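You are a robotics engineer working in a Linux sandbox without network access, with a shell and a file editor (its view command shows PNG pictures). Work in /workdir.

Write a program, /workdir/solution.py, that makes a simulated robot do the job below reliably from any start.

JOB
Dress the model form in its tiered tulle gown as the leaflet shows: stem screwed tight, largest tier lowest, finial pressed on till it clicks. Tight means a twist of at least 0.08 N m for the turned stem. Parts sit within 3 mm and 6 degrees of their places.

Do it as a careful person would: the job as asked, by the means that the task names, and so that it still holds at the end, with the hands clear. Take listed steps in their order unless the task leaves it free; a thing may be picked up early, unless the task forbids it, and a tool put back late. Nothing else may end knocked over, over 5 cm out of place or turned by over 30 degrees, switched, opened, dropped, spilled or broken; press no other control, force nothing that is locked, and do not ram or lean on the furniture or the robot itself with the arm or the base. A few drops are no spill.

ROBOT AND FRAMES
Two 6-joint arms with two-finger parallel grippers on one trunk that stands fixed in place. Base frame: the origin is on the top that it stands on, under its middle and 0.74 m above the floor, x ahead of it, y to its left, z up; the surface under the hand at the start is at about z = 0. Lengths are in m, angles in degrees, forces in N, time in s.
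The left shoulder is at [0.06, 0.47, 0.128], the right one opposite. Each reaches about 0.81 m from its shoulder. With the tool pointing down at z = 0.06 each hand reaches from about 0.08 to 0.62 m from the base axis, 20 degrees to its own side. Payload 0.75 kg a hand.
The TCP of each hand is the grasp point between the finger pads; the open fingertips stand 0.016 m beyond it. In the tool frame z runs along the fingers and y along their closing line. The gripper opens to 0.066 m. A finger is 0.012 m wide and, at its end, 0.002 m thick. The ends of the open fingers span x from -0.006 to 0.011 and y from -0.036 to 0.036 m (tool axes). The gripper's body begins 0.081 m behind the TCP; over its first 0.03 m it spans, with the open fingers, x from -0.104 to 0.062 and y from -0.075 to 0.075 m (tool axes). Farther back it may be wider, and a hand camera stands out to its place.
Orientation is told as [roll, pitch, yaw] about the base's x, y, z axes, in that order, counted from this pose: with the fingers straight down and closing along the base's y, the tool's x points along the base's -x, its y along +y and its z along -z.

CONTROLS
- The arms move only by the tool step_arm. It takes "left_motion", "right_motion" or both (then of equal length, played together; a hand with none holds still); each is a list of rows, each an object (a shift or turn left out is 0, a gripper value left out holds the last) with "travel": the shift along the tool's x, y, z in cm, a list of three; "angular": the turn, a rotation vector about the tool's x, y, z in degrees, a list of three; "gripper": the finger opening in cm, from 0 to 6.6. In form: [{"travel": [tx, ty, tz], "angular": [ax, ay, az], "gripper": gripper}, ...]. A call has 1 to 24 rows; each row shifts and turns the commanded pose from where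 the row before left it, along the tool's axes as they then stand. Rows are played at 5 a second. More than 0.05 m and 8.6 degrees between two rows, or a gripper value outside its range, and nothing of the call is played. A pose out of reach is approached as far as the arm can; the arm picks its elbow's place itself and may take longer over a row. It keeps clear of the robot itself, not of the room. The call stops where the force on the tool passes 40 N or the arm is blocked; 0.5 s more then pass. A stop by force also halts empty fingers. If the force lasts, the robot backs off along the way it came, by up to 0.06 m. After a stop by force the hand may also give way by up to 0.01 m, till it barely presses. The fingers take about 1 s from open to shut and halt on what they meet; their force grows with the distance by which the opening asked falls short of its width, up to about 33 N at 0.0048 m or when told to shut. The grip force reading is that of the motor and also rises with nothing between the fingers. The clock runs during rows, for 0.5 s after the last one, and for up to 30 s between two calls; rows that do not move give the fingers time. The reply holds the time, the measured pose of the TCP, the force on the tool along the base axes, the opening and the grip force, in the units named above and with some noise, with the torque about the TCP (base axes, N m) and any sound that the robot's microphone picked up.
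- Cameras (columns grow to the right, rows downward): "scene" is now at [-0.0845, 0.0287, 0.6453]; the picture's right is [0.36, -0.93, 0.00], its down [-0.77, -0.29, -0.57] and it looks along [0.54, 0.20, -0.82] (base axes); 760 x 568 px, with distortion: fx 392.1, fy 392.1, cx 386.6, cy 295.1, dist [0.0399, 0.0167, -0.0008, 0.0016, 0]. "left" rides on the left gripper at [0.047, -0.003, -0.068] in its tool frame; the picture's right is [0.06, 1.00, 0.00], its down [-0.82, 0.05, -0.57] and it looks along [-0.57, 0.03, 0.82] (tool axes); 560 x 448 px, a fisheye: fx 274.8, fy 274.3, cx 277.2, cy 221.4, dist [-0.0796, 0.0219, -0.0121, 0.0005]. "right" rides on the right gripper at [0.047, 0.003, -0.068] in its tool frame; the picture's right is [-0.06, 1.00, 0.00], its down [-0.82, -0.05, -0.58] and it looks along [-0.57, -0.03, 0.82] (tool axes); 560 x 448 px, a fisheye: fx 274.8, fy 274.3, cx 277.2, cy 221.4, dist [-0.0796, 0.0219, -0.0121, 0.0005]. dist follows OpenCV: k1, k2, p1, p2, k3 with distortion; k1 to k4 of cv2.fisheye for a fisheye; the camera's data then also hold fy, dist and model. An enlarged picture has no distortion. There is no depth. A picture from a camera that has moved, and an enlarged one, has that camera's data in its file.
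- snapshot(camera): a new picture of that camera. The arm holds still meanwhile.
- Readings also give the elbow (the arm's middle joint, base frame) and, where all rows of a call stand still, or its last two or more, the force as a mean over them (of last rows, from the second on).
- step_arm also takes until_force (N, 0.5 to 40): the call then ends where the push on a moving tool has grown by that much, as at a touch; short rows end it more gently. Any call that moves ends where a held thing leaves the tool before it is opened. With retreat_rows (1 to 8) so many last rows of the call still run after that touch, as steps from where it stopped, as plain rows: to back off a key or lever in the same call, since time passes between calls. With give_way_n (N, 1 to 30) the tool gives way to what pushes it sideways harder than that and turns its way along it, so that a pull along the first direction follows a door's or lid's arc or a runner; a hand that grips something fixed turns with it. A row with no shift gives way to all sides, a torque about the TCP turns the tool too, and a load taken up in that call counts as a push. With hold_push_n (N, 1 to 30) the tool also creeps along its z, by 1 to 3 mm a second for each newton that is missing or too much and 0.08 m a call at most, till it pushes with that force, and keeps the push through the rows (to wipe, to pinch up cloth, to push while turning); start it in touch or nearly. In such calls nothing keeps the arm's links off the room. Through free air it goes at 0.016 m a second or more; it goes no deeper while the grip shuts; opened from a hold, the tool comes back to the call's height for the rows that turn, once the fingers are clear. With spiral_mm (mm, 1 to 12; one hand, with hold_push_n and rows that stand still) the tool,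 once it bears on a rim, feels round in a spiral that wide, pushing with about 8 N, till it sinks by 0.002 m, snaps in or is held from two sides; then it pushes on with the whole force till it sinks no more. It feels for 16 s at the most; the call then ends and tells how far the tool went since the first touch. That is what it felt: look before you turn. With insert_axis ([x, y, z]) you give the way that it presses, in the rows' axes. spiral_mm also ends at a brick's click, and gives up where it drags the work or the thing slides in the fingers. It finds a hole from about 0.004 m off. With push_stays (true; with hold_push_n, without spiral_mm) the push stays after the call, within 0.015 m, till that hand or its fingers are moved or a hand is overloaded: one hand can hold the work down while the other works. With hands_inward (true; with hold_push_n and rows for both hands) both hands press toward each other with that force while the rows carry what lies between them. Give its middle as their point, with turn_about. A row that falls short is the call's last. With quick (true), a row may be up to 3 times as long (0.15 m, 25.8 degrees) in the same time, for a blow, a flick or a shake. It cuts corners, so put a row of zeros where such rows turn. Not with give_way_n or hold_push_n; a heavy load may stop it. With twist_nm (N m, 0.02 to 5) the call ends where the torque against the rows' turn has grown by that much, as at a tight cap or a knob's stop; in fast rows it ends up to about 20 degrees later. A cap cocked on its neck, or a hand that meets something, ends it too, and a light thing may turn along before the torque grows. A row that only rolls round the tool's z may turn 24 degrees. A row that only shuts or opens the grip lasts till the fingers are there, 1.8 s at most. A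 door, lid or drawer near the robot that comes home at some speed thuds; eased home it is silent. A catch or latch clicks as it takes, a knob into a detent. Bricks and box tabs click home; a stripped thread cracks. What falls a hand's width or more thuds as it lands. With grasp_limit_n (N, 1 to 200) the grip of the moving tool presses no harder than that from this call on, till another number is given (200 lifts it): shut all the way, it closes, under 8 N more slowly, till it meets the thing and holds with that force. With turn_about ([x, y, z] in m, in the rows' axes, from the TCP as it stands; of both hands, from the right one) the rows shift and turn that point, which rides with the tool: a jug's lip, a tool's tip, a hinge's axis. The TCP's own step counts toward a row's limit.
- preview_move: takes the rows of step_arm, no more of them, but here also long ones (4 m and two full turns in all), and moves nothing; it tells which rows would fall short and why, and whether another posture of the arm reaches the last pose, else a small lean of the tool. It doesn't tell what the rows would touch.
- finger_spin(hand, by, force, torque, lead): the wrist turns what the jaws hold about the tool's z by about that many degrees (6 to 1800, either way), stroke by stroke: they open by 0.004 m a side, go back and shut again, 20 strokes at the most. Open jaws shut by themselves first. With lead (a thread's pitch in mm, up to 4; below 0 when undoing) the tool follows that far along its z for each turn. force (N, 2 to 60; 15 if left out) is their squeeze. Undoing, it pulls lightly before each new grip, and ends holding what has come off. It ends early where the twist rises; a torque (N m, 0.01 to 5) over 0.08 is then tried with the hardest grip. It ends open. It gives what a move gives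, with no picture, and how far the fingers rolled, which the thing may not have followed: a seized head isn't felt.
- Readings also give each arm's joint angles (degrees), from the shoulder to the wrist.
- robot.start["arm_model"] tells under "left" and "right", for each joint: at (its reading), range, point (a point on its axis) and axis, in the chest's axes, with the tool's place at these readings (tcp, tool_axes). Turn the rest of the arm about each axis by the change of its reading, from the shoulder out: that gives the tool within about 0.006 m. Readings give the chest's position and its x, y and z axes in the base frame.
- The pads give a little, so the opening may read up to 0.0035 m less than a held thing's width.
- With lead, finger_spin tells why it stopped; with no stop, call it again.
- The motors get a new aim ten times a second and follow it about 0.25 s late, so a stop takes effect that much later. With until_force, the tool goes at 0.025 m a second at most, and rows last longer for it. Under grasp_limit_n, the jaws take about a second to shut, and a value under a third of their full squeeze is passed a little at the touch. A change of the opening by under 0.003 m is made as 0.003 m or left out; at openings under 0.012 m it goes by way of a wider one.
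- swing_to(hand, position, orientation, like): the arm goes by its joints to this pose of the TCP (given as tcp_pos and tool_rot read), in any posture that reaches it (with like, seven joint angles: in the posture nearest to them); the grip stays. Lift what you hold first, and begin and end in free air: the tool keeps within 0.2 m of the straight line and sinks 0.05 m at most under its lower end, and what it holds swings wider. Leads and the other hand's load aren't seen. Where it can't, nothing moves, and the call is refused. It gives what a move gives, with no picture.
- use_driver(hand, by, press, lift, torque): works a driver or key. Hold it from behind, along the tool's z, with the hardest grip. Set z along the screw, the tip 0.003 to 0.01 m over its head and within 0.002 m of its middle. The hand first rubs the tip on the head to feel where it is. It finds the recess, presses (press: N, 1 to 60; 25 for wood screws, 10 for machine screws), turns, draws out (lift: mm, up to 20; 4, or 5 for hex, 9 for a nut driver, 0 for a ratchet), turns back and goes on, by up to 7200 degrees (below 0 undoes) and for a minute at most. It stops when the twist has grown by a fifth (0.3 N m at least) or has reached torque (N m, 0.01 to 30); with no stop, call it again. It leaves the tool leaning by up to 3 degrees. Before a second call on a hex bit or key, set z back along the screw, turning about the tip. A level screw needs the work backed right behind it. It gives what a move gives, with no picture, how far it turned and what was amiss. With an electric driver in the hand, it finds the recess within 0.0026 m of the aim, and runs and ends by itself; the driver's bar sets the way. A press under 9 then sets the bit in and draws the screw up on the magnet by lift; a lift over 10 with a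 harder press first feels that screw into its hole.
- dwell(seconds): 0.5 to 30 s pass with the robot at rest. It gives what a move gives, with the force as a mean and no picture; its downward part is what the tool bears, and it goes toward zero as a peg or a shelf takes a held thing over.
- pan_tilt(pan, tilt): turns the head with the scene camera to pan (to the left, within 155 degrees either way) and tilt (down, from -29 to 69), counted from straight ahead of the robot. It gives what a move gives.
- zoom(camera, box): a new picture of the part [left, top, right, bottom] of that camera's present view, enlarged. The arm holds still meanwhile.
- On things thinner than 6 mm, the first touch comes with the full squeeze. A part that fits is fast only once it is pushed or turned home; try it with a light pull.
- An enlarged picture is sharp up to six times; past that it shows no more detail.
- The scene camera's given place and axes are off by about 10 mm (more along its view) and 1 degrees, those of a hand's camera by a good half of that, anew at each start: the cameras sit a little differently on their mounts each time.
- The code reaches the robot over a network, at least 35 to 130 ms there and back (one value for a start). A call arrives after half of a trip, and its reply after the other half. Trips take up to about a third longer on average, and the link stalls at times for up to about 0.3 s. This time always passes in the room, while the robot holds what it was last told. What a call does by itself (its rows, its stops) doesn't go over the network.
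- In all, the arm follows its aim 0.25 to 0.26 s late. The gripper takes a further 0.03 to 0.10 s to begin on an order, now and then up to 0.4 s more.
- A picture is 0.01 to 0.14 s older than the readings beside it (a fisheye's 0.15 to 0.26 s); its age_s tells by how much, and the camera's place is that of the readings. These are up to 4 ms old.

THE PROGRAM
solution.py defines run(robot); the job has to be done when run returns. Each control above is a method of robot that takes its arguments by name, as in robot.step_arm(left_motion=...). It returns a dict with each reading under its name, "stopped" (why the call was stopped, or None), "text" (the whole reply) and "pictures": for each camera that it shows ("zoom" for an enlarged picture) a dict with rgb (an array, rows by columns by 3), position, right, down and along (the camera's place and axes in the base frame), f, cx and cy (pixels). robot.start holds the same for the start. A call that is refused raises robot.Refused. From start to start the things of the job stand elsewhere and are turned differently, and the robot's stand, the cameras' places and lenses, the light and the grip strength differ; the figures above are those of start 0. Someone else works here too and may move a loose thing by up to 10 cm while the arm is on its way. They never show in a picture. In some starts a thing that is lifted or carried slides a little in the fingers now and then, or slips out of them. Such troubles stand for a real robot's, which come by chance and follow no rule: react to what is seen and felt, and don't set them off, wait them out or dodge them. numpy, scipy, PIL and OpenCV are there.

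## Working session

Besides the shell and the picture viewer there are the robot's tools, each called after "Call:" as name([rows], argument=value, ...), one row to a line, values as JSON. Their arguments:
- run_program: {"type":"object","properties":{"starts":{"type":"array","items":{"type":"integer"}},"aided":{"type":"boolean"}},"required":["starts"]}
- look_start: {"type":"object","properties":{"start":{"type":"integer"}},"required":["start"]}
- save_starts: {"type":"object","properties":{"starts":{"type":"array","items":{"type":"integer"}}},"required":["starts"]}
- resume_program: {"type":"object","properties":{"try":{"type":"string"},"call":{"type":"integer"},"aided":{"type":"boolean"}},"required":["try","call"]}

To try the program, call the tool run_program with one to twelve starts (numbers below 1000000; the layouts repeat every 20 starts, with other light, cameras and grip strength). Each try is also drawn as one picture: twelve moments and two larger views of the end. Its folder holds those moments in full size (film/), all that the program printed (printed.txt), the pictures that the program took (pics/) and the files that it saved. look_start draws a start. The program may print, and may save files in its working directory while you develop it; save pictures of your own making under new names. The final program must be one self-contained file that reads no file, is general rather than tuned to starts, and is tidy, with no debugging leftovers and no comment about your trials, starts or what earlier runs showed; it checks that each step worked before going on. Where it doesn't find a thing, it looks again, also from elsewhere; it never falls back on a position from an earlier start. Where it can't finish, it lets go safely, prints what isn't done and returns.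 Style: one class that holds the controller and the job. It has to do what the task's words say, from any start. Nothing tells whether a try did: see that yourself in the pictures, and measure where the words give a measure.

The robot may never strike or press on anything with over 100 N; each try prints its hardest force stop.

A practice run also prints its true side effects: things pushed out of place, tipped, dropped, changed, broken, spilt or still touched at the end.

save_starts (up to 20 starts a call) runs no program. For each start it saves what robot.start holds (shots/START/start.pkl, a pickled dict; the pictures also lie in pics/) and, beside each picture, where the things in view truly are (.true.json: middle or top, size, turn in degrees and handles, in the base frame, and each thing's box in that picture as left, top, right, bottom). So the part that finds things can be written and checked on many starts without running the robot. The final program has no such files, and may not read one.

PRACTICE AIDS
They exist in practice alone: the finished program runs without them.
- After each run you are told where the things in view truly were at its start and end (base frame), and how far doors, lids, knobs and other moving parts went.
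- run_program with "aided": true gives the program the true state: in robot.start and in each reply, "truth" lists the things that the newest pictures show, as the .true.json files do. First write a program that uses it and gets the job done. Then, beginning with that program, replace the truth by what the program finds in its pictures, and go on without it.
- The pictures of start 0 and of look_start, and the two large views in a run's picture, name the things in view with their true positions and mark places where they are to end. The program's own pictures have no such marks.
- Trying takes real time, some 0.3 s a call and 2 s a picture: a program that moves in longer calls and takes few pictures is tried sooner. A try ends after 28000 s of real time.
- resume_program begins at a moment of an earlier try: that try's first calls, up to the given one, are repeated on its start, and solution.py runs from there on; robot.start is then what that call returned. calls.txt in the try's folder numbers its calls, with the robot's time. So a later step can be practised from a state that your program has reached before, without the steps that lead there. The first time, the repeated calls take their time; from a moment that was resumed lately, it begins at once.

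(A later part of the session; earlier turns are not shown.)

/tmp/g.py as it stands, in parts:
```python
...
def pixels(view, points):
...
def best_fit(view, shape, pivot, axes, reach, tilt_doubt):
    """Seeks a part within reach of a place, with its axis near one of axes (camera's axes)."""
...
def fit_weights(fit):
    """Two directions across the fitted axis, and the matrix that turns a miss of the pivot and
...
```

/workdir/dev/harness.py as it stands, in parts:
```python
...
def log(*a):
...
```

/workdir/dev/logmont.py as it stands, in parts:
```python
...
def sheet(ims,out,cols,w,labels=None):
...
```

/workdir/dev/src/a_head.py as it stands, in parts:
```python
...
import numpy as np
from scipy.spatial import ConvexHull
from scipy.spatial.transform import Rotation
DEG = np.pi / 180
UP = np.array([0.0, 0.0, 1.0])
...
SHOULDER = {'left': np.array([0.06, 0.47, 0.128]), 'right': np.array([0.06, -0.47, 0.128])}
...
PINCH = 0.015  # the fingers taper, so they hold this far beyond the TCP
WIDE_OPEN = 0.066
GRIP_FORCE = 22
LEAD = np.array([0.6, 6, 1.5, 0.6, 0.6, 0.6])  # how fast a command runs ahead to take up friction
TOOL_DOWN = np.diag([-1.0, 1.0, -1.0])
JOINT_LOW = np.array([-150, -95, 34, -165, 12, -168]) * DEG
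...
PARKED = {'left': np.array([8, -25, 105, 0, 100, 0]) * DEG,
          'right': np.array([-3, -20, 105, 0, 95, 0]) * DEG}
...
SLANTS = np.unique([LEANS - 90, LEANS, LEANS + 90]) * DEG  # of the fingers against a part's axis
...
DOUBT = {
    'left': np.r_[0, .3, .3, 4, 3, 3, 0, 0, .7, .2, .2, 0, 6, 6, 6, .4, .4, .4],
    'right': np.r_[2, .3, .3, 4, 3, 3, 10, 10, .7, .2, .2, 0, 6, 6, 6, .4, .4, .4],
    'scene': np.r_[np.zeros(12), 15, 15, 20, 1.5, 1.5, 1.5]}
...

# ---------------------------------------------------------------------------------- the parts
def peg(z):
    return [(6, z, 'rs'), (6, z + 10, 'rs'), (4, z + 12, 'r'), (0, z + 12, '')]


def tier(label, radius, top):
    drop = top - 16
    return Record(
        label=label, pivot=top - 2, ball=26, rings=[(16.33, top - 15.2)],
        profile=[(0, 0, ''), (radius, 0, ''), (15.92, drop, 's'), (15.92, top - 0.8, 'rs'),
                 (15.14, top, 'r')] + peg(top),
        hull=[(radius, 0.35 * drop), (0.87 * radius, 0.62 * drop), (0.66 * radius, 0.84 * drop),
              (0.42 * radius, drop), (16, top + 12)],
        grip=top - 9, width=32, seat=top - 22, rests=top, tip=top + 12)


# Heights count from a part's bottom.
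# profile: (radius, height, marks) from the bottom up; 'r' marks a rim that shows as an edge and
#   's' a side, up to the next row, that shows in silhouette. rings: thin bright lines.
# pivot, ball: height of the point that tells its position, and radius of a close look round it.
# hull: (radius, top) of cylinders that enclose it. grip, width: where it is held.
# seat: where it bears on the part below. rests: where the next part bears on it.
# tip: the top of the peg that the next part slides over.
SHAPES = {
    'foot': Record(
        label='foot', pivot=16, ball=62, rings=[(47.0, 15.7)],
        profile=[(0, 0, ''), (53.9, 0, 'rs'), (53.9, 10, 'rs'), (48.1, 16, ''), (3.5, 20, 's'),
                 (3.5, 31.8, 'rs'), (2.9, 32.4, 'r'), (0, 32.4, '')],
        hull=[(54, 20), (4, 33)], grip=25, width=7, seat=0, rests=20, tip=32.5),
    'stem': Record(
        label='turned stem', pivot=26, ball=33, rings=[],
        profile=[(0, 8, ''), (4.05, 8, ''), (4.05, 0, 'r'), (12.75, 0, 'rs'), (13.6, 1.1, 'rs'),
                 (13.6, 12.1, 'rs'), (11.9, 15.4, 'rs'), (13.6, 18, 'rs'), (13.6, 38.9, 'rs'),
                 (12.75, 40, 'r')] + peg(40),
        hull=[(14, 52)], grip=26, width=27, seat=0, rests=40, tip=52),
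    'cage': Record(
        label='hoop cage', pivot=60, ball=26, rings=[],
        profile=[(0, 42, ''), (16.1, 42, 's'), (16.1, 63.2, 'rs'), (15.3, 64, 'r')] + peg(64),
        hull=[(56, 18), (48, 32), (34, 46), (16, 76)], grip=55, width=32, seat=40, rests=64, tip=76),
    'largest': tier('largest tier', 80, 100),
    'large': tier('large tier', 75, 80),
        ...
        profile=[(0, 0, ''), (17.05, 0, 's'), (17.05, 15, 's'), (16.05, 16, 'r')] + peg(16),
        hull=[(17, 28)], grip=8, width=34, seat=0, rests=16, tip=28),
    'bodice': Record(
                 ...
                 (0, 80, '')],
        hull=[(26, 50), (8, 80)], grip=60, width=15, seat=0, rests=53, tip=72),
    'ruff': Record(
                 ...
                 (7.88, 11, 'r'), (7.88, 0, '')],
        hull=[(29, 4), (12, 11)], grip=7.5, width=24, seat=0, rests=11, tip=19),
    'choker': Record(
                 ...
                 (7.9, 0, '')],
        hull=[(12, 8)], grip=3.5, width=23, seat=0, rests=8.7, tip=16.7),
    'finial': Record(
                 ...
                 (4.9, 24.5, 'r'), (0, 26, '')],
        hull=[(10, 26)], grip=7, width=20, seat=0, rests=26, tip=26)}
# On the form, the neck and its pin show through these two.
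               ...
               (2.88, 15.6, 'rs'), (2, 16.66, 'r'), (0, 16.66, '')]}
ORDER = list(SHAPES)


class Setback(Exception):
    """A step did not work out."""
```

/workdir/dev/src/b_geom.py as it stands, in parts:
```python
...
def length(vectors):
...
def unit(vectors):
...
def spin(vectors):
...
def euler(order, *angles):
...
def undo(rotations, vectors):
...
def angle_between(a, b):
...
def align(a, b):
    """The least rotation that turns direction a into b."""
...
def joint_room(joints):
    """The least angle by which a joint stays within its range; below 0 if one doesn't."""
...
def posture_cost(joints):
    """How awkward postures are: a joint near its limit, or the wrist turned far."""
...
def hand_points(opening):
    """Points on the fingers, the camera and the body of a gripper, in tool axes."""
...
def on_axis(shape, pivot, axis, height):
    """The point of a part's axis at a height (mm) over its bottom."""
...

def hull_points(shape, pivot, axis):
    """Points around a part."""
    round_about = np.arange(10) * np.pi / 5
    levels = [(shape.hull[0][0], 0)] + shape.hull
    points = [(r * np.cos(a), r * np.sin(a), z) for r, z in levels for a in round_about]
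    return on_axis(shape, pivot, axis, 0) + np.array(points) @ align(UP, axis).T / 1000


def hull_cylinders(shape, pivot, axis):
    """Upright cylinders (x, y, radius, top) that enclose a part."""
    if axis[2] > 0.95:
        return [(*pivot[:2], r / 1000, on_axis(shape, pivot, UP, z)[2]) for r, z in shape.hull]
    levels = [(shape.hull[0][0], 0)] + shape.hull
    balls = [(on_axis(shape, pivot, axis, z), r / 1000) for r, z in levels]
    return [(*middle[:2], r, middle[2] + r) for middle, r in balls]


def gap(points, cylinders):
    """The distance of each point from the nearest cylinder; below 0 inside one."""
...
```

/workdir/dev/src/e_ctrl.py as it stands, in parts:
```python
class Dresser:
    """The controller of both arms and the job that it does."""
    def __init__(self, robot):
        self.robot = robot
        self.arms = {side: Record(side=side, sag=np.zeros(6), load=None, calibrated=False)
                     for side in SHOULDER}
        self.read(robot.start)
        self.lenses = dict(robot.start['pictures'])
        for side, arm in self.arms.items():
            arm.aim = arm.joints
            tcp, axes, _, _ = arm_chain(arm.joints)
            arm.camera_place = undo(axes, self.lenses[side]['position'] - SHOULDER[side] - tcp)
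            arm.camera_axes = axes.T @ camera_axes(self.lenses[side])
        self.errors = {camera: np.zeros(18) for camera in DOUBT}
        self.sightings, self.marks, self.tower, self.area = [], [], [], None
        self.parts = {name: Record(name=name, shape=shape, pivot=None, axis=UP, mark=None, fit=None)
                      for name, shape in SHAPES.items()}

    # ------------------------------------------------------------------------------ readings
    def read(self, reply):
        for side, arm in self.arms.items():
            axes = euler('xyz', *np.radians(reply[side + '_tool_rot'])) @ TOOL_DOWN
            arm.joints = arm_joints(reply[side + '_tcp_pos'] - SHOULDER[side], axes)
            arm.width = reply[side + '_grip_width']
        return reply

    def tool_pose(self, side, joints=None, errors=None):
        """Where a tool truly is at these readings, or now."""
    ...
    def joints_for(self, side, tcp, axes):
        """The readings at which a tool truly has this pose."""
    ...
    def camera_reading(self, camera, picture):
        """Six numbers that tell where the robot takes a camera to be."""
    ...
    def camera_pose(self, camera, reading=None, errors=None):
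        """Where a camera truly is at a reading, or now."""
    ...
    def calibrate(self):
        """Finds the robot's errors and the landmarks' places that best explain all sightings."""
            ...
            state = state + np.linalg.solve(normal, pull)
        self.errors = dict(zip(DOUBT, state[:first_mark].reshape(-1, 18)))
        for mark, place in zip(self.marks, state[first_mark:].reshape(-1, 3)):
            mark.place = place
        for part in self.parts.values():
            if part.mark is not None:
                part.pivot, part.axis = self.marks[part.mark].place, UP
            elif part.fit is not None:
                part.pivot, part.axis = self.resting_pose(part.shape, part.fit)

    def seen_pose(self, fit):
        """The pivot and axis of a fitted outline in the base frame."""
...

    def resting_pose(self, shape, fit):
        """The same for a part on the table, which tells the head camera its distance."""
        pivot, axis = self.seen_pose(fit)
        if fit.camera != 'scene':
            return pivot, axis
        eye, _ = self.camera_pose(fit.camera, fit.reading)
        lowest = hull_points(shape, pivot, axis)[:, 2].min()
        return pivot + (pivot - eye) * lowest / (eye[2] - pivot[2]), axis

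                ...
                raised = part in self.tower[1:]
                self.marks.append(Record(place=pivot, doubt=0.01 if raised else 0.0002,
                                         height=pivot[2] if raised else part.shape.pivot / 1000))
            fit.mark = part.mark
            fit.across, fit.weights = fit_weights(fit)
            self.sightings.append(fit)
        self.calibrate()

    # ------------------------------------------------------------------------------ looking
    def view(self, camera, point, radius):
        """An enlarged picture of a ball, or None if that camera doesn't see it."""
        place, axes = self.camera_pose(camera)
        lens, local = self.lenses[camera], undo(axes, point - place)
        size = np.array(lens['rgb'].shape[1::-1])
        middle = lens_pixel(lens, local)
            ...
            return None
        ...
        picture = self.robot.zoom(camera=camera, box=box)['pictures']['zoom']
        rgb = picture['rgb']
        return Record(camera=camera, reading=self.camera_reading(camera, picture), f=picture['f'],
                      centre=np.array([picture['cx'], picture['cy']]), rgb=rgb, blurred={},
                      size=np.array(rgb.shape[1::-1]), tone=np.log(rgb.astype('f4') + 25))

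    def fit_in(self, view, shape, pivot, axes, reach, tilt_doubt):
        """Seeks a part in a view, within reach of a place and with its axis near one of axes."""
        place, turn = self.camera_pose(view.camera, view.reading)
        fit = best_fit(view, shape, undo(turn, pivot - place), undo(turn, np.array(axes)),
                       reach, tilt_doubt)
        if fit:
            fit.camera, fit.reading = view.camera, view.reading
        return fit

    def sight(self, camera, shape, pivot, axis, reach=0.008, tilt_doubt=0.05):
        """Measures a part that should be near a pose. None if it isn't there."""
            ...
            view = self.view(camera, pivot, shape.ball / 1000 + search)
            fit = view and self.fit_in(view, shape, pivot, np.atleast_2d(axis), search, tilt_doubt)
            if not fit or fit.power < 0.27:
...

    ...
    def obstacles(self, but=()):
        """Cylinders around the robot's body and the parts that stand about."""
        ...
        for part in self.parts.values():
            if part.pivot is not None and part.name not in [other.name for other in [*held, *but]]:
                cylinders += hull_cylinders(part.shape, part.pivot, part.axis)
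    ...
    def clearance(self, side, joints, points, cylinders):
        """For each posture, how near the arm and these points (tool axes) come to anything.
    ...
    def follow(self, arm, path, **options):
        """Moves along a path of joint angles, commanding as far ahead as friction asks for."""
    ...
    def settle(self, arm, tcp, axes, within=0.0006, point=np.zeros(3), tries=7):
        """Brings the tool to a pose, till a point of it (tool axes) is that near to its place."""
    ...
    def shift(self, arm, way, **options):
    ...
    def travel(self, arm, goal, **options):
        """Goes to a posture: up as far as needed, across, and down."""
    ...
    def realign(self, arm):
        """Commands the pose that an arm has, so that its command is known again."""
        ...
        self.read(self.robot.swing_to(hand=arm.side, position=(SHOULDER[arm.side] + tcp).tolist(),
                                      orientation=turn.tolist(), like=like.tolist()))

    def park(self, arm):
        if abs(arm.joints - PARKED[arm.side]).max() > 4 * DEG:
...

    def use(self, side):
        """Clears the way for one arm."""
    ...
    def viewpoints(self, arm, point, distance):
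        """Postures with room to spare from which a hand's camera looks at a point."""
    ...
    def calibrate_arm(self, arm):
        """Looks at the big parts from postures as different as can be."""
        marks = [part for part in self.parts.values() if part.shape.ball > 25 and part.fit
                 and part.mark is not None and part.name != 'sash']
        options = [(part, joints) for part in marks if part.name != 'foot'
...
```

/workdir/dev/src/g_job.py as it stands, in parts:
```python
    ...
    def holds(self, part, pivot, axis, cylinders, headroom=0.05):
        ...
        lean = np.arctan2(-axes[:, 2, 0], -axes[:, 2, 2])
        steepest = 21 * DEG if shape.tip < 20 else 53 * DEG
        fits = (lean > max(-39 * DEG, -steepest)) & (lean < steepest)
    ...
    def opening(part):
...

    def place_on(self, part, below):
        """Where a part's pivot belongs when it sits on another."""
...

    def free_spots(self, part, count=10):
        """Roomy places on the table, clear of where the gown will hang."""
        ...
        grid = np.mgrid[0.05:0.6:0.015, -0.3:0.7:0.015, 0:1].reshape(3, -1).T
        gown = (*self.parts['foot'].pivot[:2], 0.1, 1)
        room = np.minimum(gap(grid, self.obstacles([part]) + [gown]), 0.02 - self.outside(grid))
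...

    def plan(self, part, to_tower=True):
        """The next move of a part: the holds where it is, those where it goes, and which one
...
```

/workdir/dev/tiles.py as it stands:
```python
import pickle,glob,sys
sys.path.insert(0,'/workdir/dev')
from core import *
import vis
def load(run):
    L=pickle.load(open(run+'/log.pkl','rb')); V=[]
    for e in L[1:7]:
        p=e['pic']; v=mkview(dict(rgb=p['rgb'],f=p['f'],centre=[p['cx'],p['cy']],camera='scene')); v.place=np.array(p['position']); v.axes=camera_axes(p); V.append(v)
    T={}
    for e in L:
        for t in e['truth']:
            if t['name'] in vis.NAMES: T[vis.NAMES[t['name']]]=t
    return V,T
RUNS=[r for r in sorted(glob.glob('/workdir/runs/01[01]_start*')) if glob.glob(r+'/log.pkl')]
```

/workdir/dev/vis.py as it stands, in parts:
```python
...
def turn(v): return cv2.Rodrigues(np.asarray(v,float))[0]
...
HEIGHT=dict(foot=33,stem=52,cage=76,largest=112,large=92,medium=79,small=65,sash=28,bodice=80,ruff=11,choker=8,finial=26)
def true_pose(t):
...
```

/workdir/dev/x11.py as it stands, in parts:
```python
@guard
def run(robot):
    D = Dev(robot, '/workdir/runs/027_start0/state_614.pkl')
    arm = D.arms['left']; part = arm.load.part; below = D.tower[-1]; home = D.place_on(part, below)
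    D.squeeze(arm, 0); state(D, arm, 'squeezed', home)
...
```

```bash
cd /workdir && cat > dev/src/d_colour.py <<'E'
# ---------------------------------------------------------------------------------- colours
def colour_shares(view):
    """For each of the colours, a map of how surely the pixels of a view have it."""
    tone = cv2.GaussianBlur(view.tone, (0, 0), 0.8)
    wooden = tone[tone[..., 0] - tone[..., 2] > 0.22]
    tone -= np.median(wooden, 0) if len(wooden) else 0
    red, green, blue = np.moveaxis(tone, 2, 0)
    looks = np.dstack([tone.mean(2), red - green, blue - green])
    near = {name: np.exp(-0.5 * length((looks - middle) / spread) ** 2).astype('f4')
            for name, (middle, spread) in COLOURS.items()}
    total = sum(near.values()) + 0.02
    return {name: share / total for name, share in near.items()}


def likeness(view, shape, pivots, axis):
    """For each pivot (camera's axes), by how much the part's silhouette holds more of its
    colours than the band around it does."""
    colour = sum(view.colours[name] for name in shape.colours)
    ways = euler('ZY', np.arange(20) * 18 * DEG, 0)[:, :2, 0]
    body = pixels(view, pivots[:, None] + ring_points(shape, shape.body, axis, 20)).astype('f4')
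    rim = np.take_along_axis(body, (ways.astype('f4') @ body.swapaxes(1, 2)).argmax(2)[..., None], 1)
    middle = rim.mean(1, keepdims=True)
    margin = ways * view.f / pivots[:, 2, None, None]
    inside = np.hstack([middle + share * (rim - middle) for share in (0.45, 0.72, 0.92)])
    outside = np.hstack([rim + 0.002 * margin, rim + 0.006 * margin])
    held, spilt = (cv2.remap(colour, spots.astype('f4'), None, cv2.INTER_LINEAR).mean(1)
                   for spots in (inside, outside))
    return np.where(((outside > 0) & (outside < view.size)).all((1, 2)), held - spilt, 0)


def resting_axes(shape):
    """The directions that a part's axis can have on the table."""
    headings = np.arange(16) * 22.5 * DEG
    return np.vstack([euler('ZY', headings if 0 < tilt < 180 else [0], tilt * DEG)[..., 2]
                      for tilt in shape.tilts])


def likely_places(view, shape, place, turn):
    """Rows (likeness, pivot, axis) of where a part may rest, as seen from this camera pose."""
    step = max(2, int(shape.body[0][0] / 16000 * view.f / place[2]))
    colour = cv2.blur(sum(view.colours[name] for name in shape.colours), (6 * step, 6 * step))
    spots = np.argwhere(colour[::step, ::step] > 0.12)[:, ::-1] * step
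    rays = np.c_[(spots - view.centre) / view.f, np.ones(len(spots))] @ turn.T
    rays = rays[rays[:, 2] < -0.3]
    rows = [np.zeros((0, 7))]
    for axis in resting_axes(shape):
        body = ring_points(shape, shape.body, axis, 20)
        middle, height = body.mean(0), -body[:, 2].min()
        pivots = place + rays * (height + middle[2] - place[2]) / rays[:, 2:] - middle
        pivots = pivots[(abs(pivots[:, :2] - TABLE_MIDDLE[:2]) < TABLE_REACH).all(1)][:30000]
        if len(pivots):
            score = likeness(view, shape, undo(turn, pivots - place), undo(turn, axis))
            rows.append(np.c_[score, pivots, np.tile(axis, (len(pivots), 1))][score > 0.12])
    return np.vstack(rows)


E
python3 - <<'E'
p='/workdir/dev/src/a_head.py'; s=open(p).read()
s=s.replace('''        grip=top - 9, width=32,''','''        body=[(radius, 0), (0.87 * radius, 0.35 * drop), (0.66 * radius, 0.62 * drop),
              (0.42 * radius, 0.84 * drop), (16, top)], colours=['black'], tilts=[0],
        grip=top - 9, width=32,''')
for a,b in (("hull=[(54, 20), (4, 33)], ","body=[(54, 0), (54, 10), (48, 16)], colours=['black'], tilts=[0],"),
            ("hull=[(14, 52)], ","body=[(13.6, 0), (13.6, 40)], colours=['brown'], tilts=[0, 90],"),
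            ("hull=[(56, 18), (48, 32), (34, 46), (16, 76)], ","body=[(56, 0), (48, 18), (34, 32), (16, 64)], colours=['pale'], tilts=[0],"),
            ("hull=[(17, 28)], ","body=[(17, 0), (17, 16)], colours=['purple'], tilts=[0, 90],"),
            ("hull=[(26, 50), (8, 80)], ","body=[(16, 0), (23, 44), (7.5, 72)], colours=['purple', 'pale'], tilts=[0, 80, 112],"),
            ("hull=[(29, 4), (12, 11)], ","body=[(28, 0), (12, 11)], colours=['black'], tilts=[0, 180],"),
            ("hull=[(12, 8)], ","body=[(12, 0), (12, 8)], colours=['pale'], tilts=[0],"),
            ("hull=[(10, 26)], ","body=[(10, 0), (10, 12), (7.4, 20), (4.9, 24.5)], colours=['brown'], tilts=[0, 90],")):
    assert a in s; s=s.replace(a,b+"\n        "+a)
s=s.replace('''ORDER = list(SHAPES)
''','''ORDER = list(SHAPES)
# Middle and spread of lightness, red over green and blue over green (logarithms), against wood.
COLOURS = {'wood': ((0, 0, 0), (0.25, 0.04, 0.05)),
           'shade': ((-0.35, -0.03, 0.05), (0.2, 0.035, 0.05)),
           'black': ((-0.42, -0.18, 0.245), (0.3, 0.05, 0.06)),
           'brown': ((-0.42, 0.09, 0.04), (0.22, 0.055, 0.08)),
           'pale': ((0.4, -0.12, 0.12), (0.25, 0.05, 0.06)),
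           'purple': ((-0.1, 0.08, 0.65), (0.35, 0.11, 0.17))}
TABLE_MIDDLE, TABLE_REACH = np.array([0.28, 0.18, 0.02]), np.array([0.28, 0.5])
''')
open(p,'w').write(s)
p='/workdir/dev/src/b_geom.py'; s=open(p).read()
old=s[s.index("def hull_points"):s.index("def hull_cylinders")]
s=s.replace(old,'''def ring_points(shape, rings, axis, count):
    """Points on rings (radius, height) around a part's axis, told from its pivot."""
    around = np.arange(count) * 2 * np.pi / count
    points = [(r * np.cos(a), r * np.sin(a), z - shape.pivot) for r, z in rings for a in around]
    return np.array(points) @ align(UP, axis).T / 1000


def hull_points(shape, pivot, axis):
    return pivot + ring_points(shape, [(shape.hull[0][0], 0)] + shape.hull, axis, 10)


''')
open(p,'w').write(s)
E
cat > dev/t8.py <<'E'
from tiles import *
import time
res={}
for run in RUNS[int(sys.argv[1]):int(sys.argv[2])]:
    V,T=load(run)
    if len(V)<6: continue
    t0=time.process_time()
    for v in V: v.colours=colour_shares(v)
    line=[]; C={}
    for n,sh in SHAPES.items():
        C[n]=np.vstack([likely_places(v,sh,v.place,v.axes) for v in V])
    tp={n:(np.array(t['centre'])) for n,t in T.items()}
    for n,sh in SHAPES.items():
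        R=C[n]; mid=R[:,1:4]+R[:,4:]*(vis.HEIGHT[n]/2-sh.pivot)/1000
        good=length((mid-tp[n])[:,:2])<0.04
        g=R[good,0].max(initial=0); k=np.where(good,0,R[:,0]).argmax(); who=min(tp,key=lambda m:length((tp[m]-mid[k])[:2])); d=length((tp[who]-mid[k])[:2])
        # best other hypothesis on this part's place
        oth=max(((C[m][length((C[m][:,1:4]-tp[n])[:,:2])<0.04,0].max(initial=0),m) for m in C if m!=n))
        line.append(f"{n[:4]}{'t' if n=='largest' else ''} {g:.2f}/{R[k,0]:.2f}{'' if d<0.05 else '*'}/{oth[0]:.2f}{'!' if g<max(R[k,0],oth[0])+.03 else ''}")
    print(run[-2:],f'{time.process_time()-t0:.0f}s',' '.join(line),flush=True)
E
cd dev && (python3 t8.py 0 9 > /tmp/a.txt & python3 t8.py 9 20 > /tmp/b.txt; wait; cat /tmp/a.txt /tmp/b.txt)
```

```text
20 17s foot 0.93/0.81/0.73 stem 0.63/0.44/0.59 cage 0.55/0.44*/0.53! largt 0.77/0.79/0.51! larg 0.84/0.71/0.79 medi 0.83/0.67/0.71 smal 0.85/0.73/0.81 sash 0.84/0.59/0.43 bodi 0.77/0.74*/0.55 ruff 0.96/0.59*/0.32 chok 0.46/0.55/0.48! fini 0.82/0.59/0.44
21 15s foot 0.81/0.90/0.69! stem 0.77/0.35/0.66 cage 0.42/0.36/0.60! largt 0.74/0.81/0.42! larg 0.69/0.76/0.81! medi 0.72/0.69/0.76! smal 0.73/0.68/0.90! sash 0.86/0.52/0.48 bodi 0.74/0.64*/0.53 ruff 0.96/0.54*/0.32 chok 0.65/0.53/0.45 fini 0.68/0.66/0.33!
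22 18s foot 0.94/0.79/0.72 stem 0.74/0.41/0.57 cage 0.49/0.49*/0.56! largt 0.80/0.78/0.48! larg 0.84/0.72/0.78 medi 0.83/0.70/0.72 smal 0.81/0.72/0.79! sash 0.84/0.63/0.43 bodi 0.87/0.79*/0.63 ruff 0.94/0.61*/0.31 chok 0.30/0.57/0.19! fini 0.80/0.57/0.60
23 19s foot 0.93/0.78/0.79 stem 0.72/0.43/0.55 cage 0.46/0.37*/0.59! largt 0.88/0.76/0.48 larg 0.80/0.68/0.76 medi 0.89/0.64/0.68 smal 0.85/0.79/0.78 sash 0.87/0.60/0.45 bodi 0.85/0.74*/0.60 ruff 0.96/0.62*/0.32 chok 0.56/0.54/0.22! fini 0.76/0.55/0.43
25 17s foot 0.93/0.80/0.74 stem 0.73/0.39/0.58 cage 0.46/0.48*/0.59! largt 0.83/0.77/0.54 larg 0.89/0.75/0.77 medi 0.79/0.67/0.75 smal 0.84/0.74/0.80 sash 0.84/0.42/0.45 bodi 0.78/0.76*/0.51! ruff 0.96/0.55*/0.32 chok 0.58/0.51/0.22 fini 0.74/0.58/0.57
26 21s foot 0.81/0.89/0.71! stem 0.73/0.34/0.60 cage 0.46/0.39*/0.55! largt 0.69/0.78/0.43! larg 0.67/0.76/0.78! medi 0.71/0.71/0.76! smal 0.76/0.70/0.89! sash 0.85/0.55/0.46 bodi 0.79/0.77*/0.56! ruff 0.94/0.59*/0.32 chok 0.64/0.56/0.23 fini 0.79/0.60/0.34
27 23s foot 0.81/0.86/0.69! stem 0.70/0.51/0.58 cage 0.43/0.42*/0.55! largt 0.65/0.85/0.44! larg 0.69/0.76/0.85! medi 0.78/0.72/0.76! smal 0.76/0.65/0.86! sash 0.86/0.49/0.50 bodi 0.74/0.76*/0.46! ruff 0.93/0.63*/0.30 chok 0.58/0.46/0.23 fini 0.72/0.59/0.38
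28 18s foot 0.86/0.89/0.70! stem 0.59/0.38/0.67! cage 0.40/0.35*/0.52! largt 0.74/0.83/0.46! larg 0.78/0.74/0.83! medi 0.74/0.70/0.74! smal 0.75/0.63/0.89! sash 0.88/0.47/0.51 bodi 0.68/0.79*/0.53! ruff 0.96/0.57*/0.29 chok 0.53/0.53/0.21! fini 0.70/0.67/0.38!
29 17s foot 0.87/0.87/0.70! stem 0.63/0.46/0.64! cage 0.44/0.37*/0.53! largt 0.73/0.83/0.45! larg 0.79/0.72/0.83! medi 0.80/0.70/0.72 smal 0.79/0.65/0.87! sash 0.87/0.43/0.50 bodi 0.78/0.79*/0.56! ruff 0.97/0.55*/0.32 chok 0.48/0.56/0.37! fini 0.71/0.64/0.46
31 17s foot 0.88/0.81/0.75 stem 0.61/0.39/0.57 cage 0.51/0.31*/0.55! largt 0.80/0.77/0.47 larg 0.81/0.74/0.77 medi 0.96/0.65/0.74 smal 0.80/0.75/0.81! sash 0.88/0.58/0.49 bodi 0.80/0.71*/0.58 ruff 0.96/0.60*/0.30 chok 0.64/0.58/0.48 fini 0.66/0.57/0.44
32 17s foot 0.86/0.83/0.69 stem 0.64/0.40/0.60 cage 0.47/0.37*/0.61! largt 0.65/0.72/0.45! larg 0.77/0.75/0.72! medi 0.82/0.69/0.75 smal 0.78/0.69/0.83! sash 0.87/0.68/0.46 bodi 0.50/0.78*/0.68! ruff 0.97/0.60*/0.32 chok 0.48/0.46*/0.22! fini 0.74/0.60/0.40
33 17s foot 0.89/0.83/0.70 stem 0.63/0.42/0.61! cage 0.44/0.56*/0.57! largt 0.74/0.83/0.45! larg 0.78/0.74/0.83! medi 0.81/0.70/0.74 smal 0.81/0.68/0.83! sash 0.89/0.56/0.50 bodi 0.84/0.78*/0.56 ruff 0.90/0.60*/0.53 chok 0.56/0.54/0.22! fini 0.72/0.61/0.61
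34 17s foot 0.87/0.85/0.74! stem 0.65/0.38/0.64! cage 0.47/0.41*/0.58! largt 0.74/0.81/0.44! larg 0.80/0.76/0.81! medi 0.79/0.68/0.76! smal 0.78/0.74/0.85! sash 0.88/0.50/0.50 bodi 0.80/0.76*/0.50 ruff 0.97/0.55*/0.30 chok 0.41/0.48/0.23! fini 0.76/0.64/0.38
35 17s foot 0.84/0.87/0.69! stem 0.71/0.35/0.70! cage 0.42/0.35/0.67! largt 0.69/0.73/0.45! larg 0.70/0.75/0.73! medi 0.71/0.69/0.75! smal 0.75/0.62/0.87! sash 0.84/0.59/0.46 bodi 0.82/0.67/0.59 ruff 0.96/0.55*/0.32 chok 0.62/0.53/0.33 fini 0.69/0.70/0.51!
36 17s foot 0.90/0.85/0.72 stem 0.64/0.40/0.59 cage 0.46/0.37*/0.60! largt 0.73/0.72/0.44! larg 0.75/0.74/0.72! medi 0.85/0.70/0.74 smal 0.85/0.72/0.85! sash 0.86/0.46/0.47 bodi 0.80/0.74*/0.54 ruff 0.95/0.62*/0.32 chok 0.53/0.54/0.22! fini 0.78/0.59/0.43
38 20s foot 0.89/0.83/0.75 stem 0.68/0.41/0.61 cage 0.46/0.29/0.51! largt 0.79/0.77/0.48! larg 0.77/0.75/0.77! medi 0.80/0.67/0.75 smal 0.82/0.75/0.83! sash 0.87/0.46/0.46 bodi 0.74/0.76*/0.66! ruff 0.97/0.61*/0.32 chok 0.59/0.66/0.21! fini 0.79/0.61/0.41
39 15s foot 0.73/0.92/0.71! stem 0.71/0.39/0.63 cage 0.38/0.46*/0.57! largt 0.60/0.82/0.46! larg 0.62/0.76/0.82! medi 0.59/0.71/0.76! smal 0.67/0.59/0.92! sash 0.83/0.60/0.48 bodi 0.59/0.60*/0.60! ruff 0.89/0.55*/0.35 chok 0.48/0.46*/0.22! fini 0.74/0.63/0.39
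```

```bash
cd /workdir/dev && cat > t9.py <<'E'
from tiles import *
from logmont import sheet
_,poses=pickle.load(open('/tmp/col.pkl','rb')); ims=[]
for r in ('39','27'):
    run=[x for x in RUNS if x.endswith(r)][0]; V,T=load(run)
    for i in (4,1):
        v=V[i]; c=colour_shares(v); im=(255*(v.rgb/255.)**.7).astype('u1')
        m=(np.dstack([c['brown']+c['purple']+c['pale'],c['pale']+.5*c['black'],c['black']+c['purple']+c['pale']]).clip(0,1)*255).astype('u1')
        for n,sh in SHAPES.items():
            k,p,a,_=poses[run,n]
            h=cv2.convexHull(pixels(v,p+ring_points(sh,sh.body,a,20)).astype('i4'))
            for x in (im,m): cv2.polylines(x,[h],True,(0,255,0),1)
        ims+=[im,m]
sheet(ims[:6],'/workdir/view/a.png',2,760)
E
python3 t9.py
```

```text
(no output)
```

View /workdir/view/a.png

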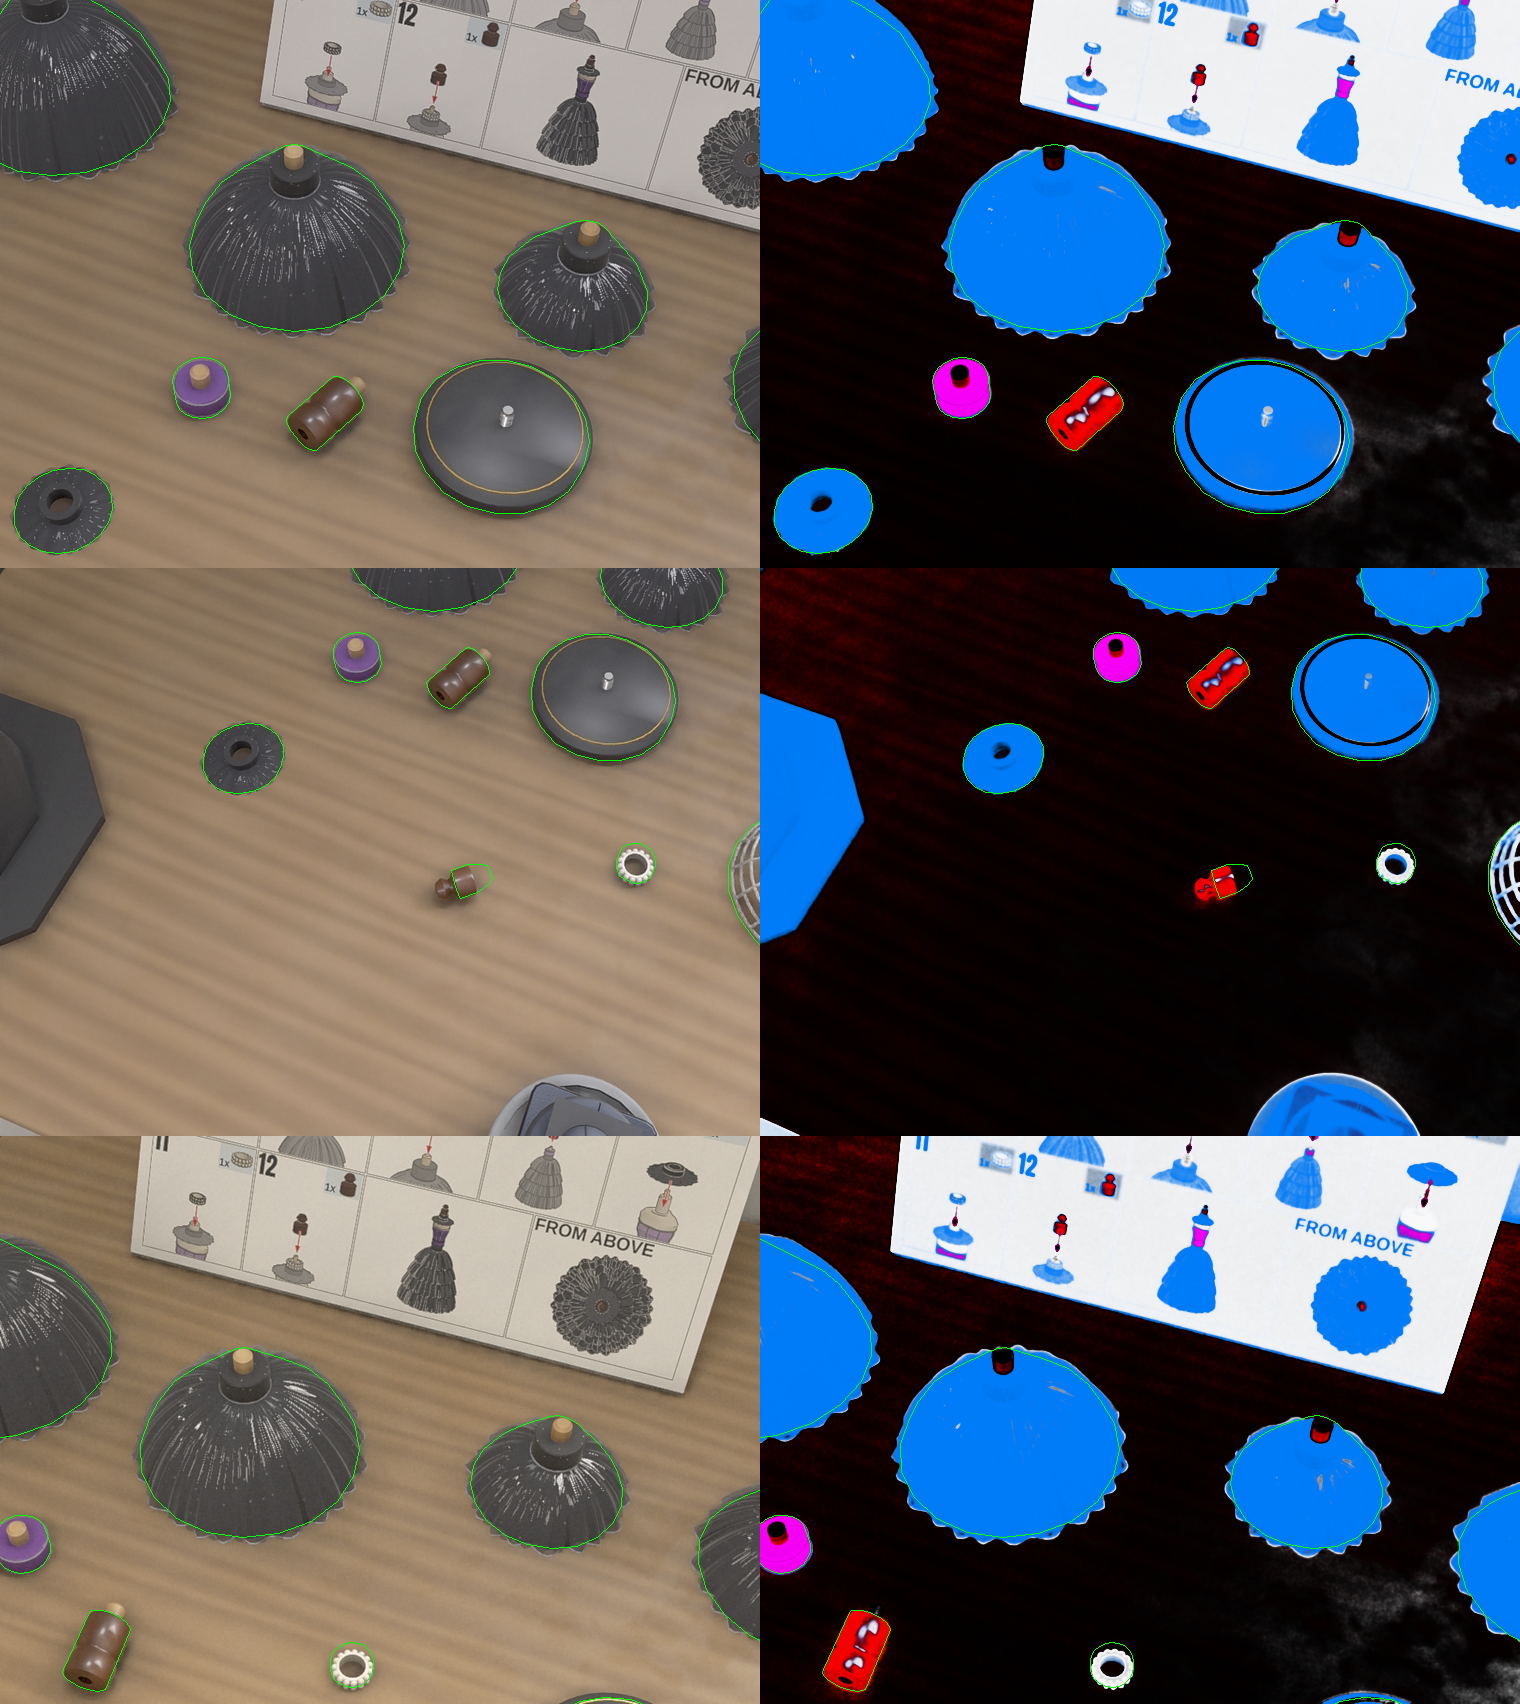

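```bash
cd /workdir && cp -r dev/src dev/src_bak1 && python3 - <<'E'
p='/workdir/dev/src/a_head.py'; s=open(p).read()
i=s.index("# ---------------------------------------------------------------------------------- the parts")
s=s[:i]+'''# ---------------------------------------------------------------------------------- the parts
def peg(z):
    return [(6, z, 'rs'), (6, z + 10, 'rs'), (4, z + 12, 'r'), (0, z + 12, '')]


def tier(label, radius, top, base):
    drop = top - 16
    return Record(
        label=label, pivot=top - 2, ball=26, rings=[(16.33, top - 15.2)],
        profile=[(0, 0, ''), (radius, 0, ''), (15.92, drop, 's'), (15.92, top - 0.8, 'rs'),
                 (15.14, top, 'r')] + peg(top),
        body=[(radius + 2, 0), (0.93 * radius, 0.35 * drop), (0.74 * radius, 0.62 * drop),
              (0.5 * radius, 0.84 * drop), (16, top)], colours=['black'], tilts=[0],
        hull=[(radius, 0.35 * drop), (0.9 * radius, 0.62 * drop), (0.7 * radius, 0.84 * drop),
              (0.46 * radius, drop), (16, top + 12)],
        grip=top - 9, width=32, mouth=top - 22, base=base, slide=12)


# In the order of the leaflet. Heights count from a part's bottom.
# profile: (radius, height, marks) from the bottom up; 'r' marks a rim that shows as an edge and
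#   's' a side, up to the next row, that shows in silhouette. rings: thin bright lines.
# pivot, ball: height of the point that tells its position, and radius of a close look round it.
# body: (radius, height) round what has its colours. tilts: how it can rest, in degrees.
# hull: (radius, top) of cylinders that enclose it. grip, width: where it is held.
# mouth: where its hole begins. slide: how far that goes over the peg below it.
# base: the height of its bottom over the table when it is on the form.
SHAPES = {
    'foot': Record(
        label='foot', pivot=16, ball=62, rings=[(47.0, 15.7)],
        profile=[(0, 0, ''), (53.9, 0, 'rs'), (53.9, 10, 'rs'), (48.1, 16, ''), (3.5, 20, 's'),
                 (3.5, 31.8, 'rs'), (2.9, 32.4, 'r'), (0, 32.4, '')],
        body=[(54, 0), (54, 10), (48, 16)], colours=['black'], tilts=[0],
        hull=[(54, 20), (4, 33)], grip=25, width=7, mouth=0, base=0, slide=0),
    'stem': Record(
        label='turned stem', pivot=26, ball=33, rings=[],
        profile=[(0, 8, ''), (4.05, 8, ''), (4.05, 0, 'r'), (12.75, 0, 'rs'), (13.6, 1.1, 'rs'),
                 (13.6, 12.1, 'rs'), (11.9, 15.4, 'rs'), (13.6, 18, 'rs'), (13.6, 38.9, 'rs'),
                 (12.75, 40, 'r')] + peg(40),
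        body=[(13.6, 0), (13.6, 40)], colours=['brown'], tilts=[0, 90],
        hull=[(14, 52)], grip=26, width=27, mouth=0, base=20, slide=12.5),
    'cage': Record(
        label='hoop cage', pivot=60, ball=26, rings=[],
        profile=[(0, 42, ''), (16.1, 42, 's'), (16.1, 63.2, 'rs'), (15.3, 64, 'r')] + peg(64),
        body=[(56, 0), (48, 18), (34, 32), (16, 64)], colours=['pale'], tilts=[0],
        hull=[(56, 18), (48, 32), (34, 46), (16, 76)],
        grip=55, width=32, mouth=40, base=20, slide=12),
    'largest': tier('largest tier', 80, 100, 6),
    'large': tier('large tier', 75, 80, 48),
    'medium': tier('medium tier', 64, 67, 83),
    'small': tier('small tier', 51, 53, 119),
    'sash': Record(
        label='satin sash', pivot=14, ball=26, rings=[(17.1, 0.9), (17.1, 14.7)],
        profile=[(0, 0, ''), (17.05, 0, 's'), (17.05, 15, 's'), (16.05, 16, 'r')] + peg(16),
        body=[(17, 0), (17, 16)], colours=['purple'], tilts=[0, 90],
        hull=[(17, 28)], grip=8, width=34, mouth=0, base=172, slide=12),
    'bodice': Record(
        label='bodice', pivot=66, ball=22, rings=[],
        profile=[(0, 52, ''), (12, 52, 's'), (12, 52.9, 'r'), (7.5, 52.9, 'rs'), (7.5, 71, 'rs'),
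                 (6.25, 72.1, 'r'), (2.93, 72.1, 'rs'), (2.93, 79.05, 'rs'), (2, 80, 'r'),
                 (0, 80, '')],
        body=[(16, 0), (22, 42), (7.5, 71), (3, 80)], colours=['purple', 'pale'],
        tilts=[0, 82, 112], hull=[(26, 50), (8, 80)],
        grip=61, width=15, mouth=0, base=188, slide=12),
    'ruff': Record(
        label='neck ruff', pivot=7, ball=22, rings=[],
        profile=[(7.88, 0, 'rs'), (27, 0, ''), (12.05, 3.5, 'rs'), (12.05, 11, 'r'),
                 (7.88, 11, 'r'), (7.88, 0, '')],
        body=[(28, 0), (12, 11)], colours=['black'], tilts=[0],
        hull=[(29, 4), (12, 11)], grip=7.5, width=24, mouth=0, base=240.7, slide=19),
    'choker': Record(
        label='pearl choker', pivot=4, ball=20, rings=[],
        profile=[(7.9, 0, 'rs'), (11.6, 0, ''), (11.6, 5, ''), (9.65, 8.1, 'r'), (7.9, 8.1, 'r'),
                 (7.9, 0, '')],
        body=[(11.5, 2), (11.5, 6), (9.5, 0)], colours=['pale'], tilts=[0],
        hull=[(12, 8)], grip=3.5, width=23, mouth=0, base=251.3, slide=8.7),
    'finial': Record(
        label='finial', pivot=13, ball=21, rings=[],
        profile=[(0, 8, ''), (3.28, 8, ''), (3.28, 0, 'r'), (9.44, 0, 'rs'), (9.88, 1.1, 's'),
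                 (9.88, 12, 'rs'), (4.9, 15, 'rs'), (4.9, 16, 'rs'), (7.41, 20, 'rs'),
                 (4.9, 24.5, 'r'), (0, 26, '')],
        body=[(10, 0), (10, 12), (7.4, 20), (4.9, 24.5)], colours=['brown'], tilts=[0, 90],
        hull=[(10, 26)], grip=7.5, width=20, mouth=0, base=260, slide=8)}
# On the form, the neck and its pin show through two of the parts.
WORN_PROFILES = {
    'ruff': [(0, 0, ''), (27, 0, ''), (12.1, 3.2, 'rs'), (12.1, 11, 'r'), (7.88, 11, 'r'),
             (7.5, 11, 's'), (7.5, 18.1, 'rs'), (6.25, 19.2, 'r'), (2.9, 19.2, 'rs'),
             (2.9, 26.1, 'rs'), (2, 27.1, 'r'), (0, 27.1, '')],
    'choker': [(0, -11, ''), (27, -11, ''), (12.15, -7.5, 'rs'), (12.15, 0.5, 'r'), (11.6, 0.6, ''),
               (11.6, 5, ''), (9.62, 8.1, 'r'), (7.8, 8.1, 'r'), (6.25, 8.7, ''), (2.88, 8.7, 'rs'),
               (2.88, 15.6, 'rs'), (2, 16.66, 'r'), (0, 16.66, '')]}
WORN = {name: Record(**{**vars(shape), 'profile': WORN_PROFILES.get(name, shape.profile)})
        for name, shape in SHAPES.items()}
FLAT = ('ruff', 'choker')
UNFASTENED = {'stem': 0.0045, 'finial': 0.0015}  # how high these stand till screwed or pressed
FINIAL_KNOB = 17
HEM = 0.08
TIGHT = 0.125  # N m as read, of which about 0.035 are the wrist's own friction
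# Middle and spread of lightness, red over green and blue over green (logarithms), against wood.
COLOURS = {'wood': ((0, 0, 0), (0.25, 0.04, 0.05)),
           'shade': ((-0.35, -0.03, 0.05), (0.2, 0.035, 0.05)),
           'black': ((-0.42, -0.18, 0.245), (0.3, 0.05, 0.06)),
           'brown': ((-0.42, 0.09, 0.04), (0.22, 0.055, 0.08)),
           'pale': ((0.4, -0.12, 0.12), (0.25, 0.05, 0.06)),
           'purple': ((-0.1, 0.08, 0.65), (0.35, 0.11, 0.17))}
# The stretch of table that is searched: its middle and half its size.
TABLE_MIDDLE, TABLE_REACH = np.array([0.28, 0.18, 0.02]), np.array([0.28, 0.5])


class Setback(Exception):
    """A step did not work out."""


'''
s=s.replace("from scipy.spatial import ConvexHull","from scipy.optimize import linear_sum_assignment\nfrom scipy.spatial import ConvexHull")
open(p,'w').write(s)

p='/workdir/dev/src/b_geom.py'; s=open(p).read()
s=s.replace('''def hull_points(shape, pivot, axis):
''','''def resting_height(shape, axis):
    """The height of a part's pivot when it rests on the table."""
    return -ring_points(shape, shape.body, axis, 20)[:, 2].min()


def middle_of(shape, pivot, axis):
    return on_axis(shape, pivot, axis, np.mean(shape.body, 0)[1])


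def hull_points(shape, pivot, axis):
''')
open(p,'w').write(s)

open('/workdir/dev/src/d_colour.py','w').write('''# ---------------------------------------------------------------------------------- colours
def colour_shares(view):
    """For each of the colours, a map of how surely the pixels of a view have it."""
    tone = cv2.GaussianBlur(view.tone, (0, 0), 0.8)
    wooden = tone[tone[..., 0] - tone[..., 2] > 0.22]
    tone -= np.median(wooden, 0) if len(wooden) else 0
    red, green, blue = np.moveaxis(tone, 2, 0)
    looks = np.dstack([tone.mean(2), red - green, blue - green])
    near = {name: np.exp(-0.5 * length((looks - middle) / spread) ** 2).astype('f4')
            for name, (middle, spread) in COLOURS.items()}
    total = sum(near.values()) + 0.02
    return {name: share / total for name, share in near.items()}


def likeness(view, shape, pivots, axis):
    """For each pivot, by how much a part's silhouette holds more of the part's colours than the
    band around it does."""
    colour = sum(view.colours[name] for name in shape.colours)
    ways = euler('ZY', np.arange(20) * 18 * DEG, 0)[:, :2, 0].astype('f4')
    pivots = (np.atleast_2d(pivots) - view.place) @ view.axes
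    body = pivots[:, None] + ring_points(shape, shape.body, axis, 20) @ view.axes
    body = pixels(view, body).astype('f4')
    rim = np.take_along_axis(body, (ways @ body.swapaxes(1, 2)).argmax(2)[..., None], 1)
    middle, margin = rim.mean(1, keepdims=True), ways * view.f / pivots[:, 2, None, None]
    inside = np.hstack([middle + share * (rim - middle) for share in (0.45, 0.72, 0.92)])
    outside = np.hstack([rim + 0.002 * margin, rim + 0.006 * margin])
    held, spilt = (cv2.remap(colour, spots.astype('f4'), None, cv2.INTER_LINEAR).mean(1)
                   for spots in (inside, outside))
    return np.where(((outside > 0) & (outside < view.size)).all((1, 2)), held - spilt, 0)


def resting_axes(shape):
    """The directions that a part's axis can have on the table."""
    headings = np.arange(16) * 22.5 * DEG
    return np.vstack([euler('ZY', headings if tilt else [0], tilt * DEG)[..., 2]
                      for tilt in shape.tilts])


def likely_places(view, shape):
    """Rows (likeness, pivot, axis) of where a view suggests that a part rests."""
    radius = int(shape.hull[0][0] / 1000 * view.f * -view.axes[2, 2] / view.place[2]) + 1
    colour = sum(view.colours[name] for name in shape.colours)
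    blob = cv2.blur(colour, (2 * radius, 2 * radius)) - cv2.blur(colour, (4 * radius, 4 * radius))
    step = max(2, radius // 8)
    spots = np.argwhere(blob[::step, ::step] > 0.1)[:, ::-1] * step
    rays = np.c_[(spots - view.centre) / view.f, np.ones(len(spots))] @ view.axes.T
    rays = rays[rays[:, 2] < -0.3]
    rows = [np.zeros((0, 7))]
    for axis in resting_axes(shape):
        offset = middle_of(shape, np.zeros(3), axis)
        drop = resting_height(shape, axis) + offset[2] - view.place[2]
        pivots = view.place + rays * drop / rays[:, 2:] - offset
        pivots = pivots[(abs(pivots - TABLE_MIDDLE)[:, :2] < TABLE_REACH).all(1)][:30000]
        if len(pivots):
            score = likeness(view, shape, pivots, axis)
            rows.append(np.c_[score, pivots, np.tile(axis, (len(pivots), 1))][score > 0.15])
    return np.vstack(rows)


''')

p='/workdir/dev/src/e_ctrl.py'; s=open(p).read()
def sub(a,b):
    global s
    assert a in s, a
    s=s.replace(a,b)
sub("""        self.arms = {side: Record(side=side, sag=np.zeros(6), load=None, calibrated=False)
                     for side in SHOULDER}
""","""        self.arms = {side: Record(side=side, sag=np.zeros(6), load=None, calibrated=False,
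                                  adrift=False) for side in SHOULDER}
        self.clicked = False
""")
sub("""        self.parts = {name: Record(name=name, shape=shape, pivot=None, axis=UP, mark=None, fit=None)
                      for name, shape in SHAPES.items()}
""","""        self.parts = {name: Record(name=name, shape=shape, pivot=TABLE_MIDDLE, axis=UP, lost=True,
                                   mark=None, fit=None) for name, shape in SHAPES.items()}
""")
sub("""            arm.width = reply[side + '_grip_width']
""","""            arm.width = reply[side + '_grip_width']
        sounds = reply.get('text', '').partition('heard:')[2]
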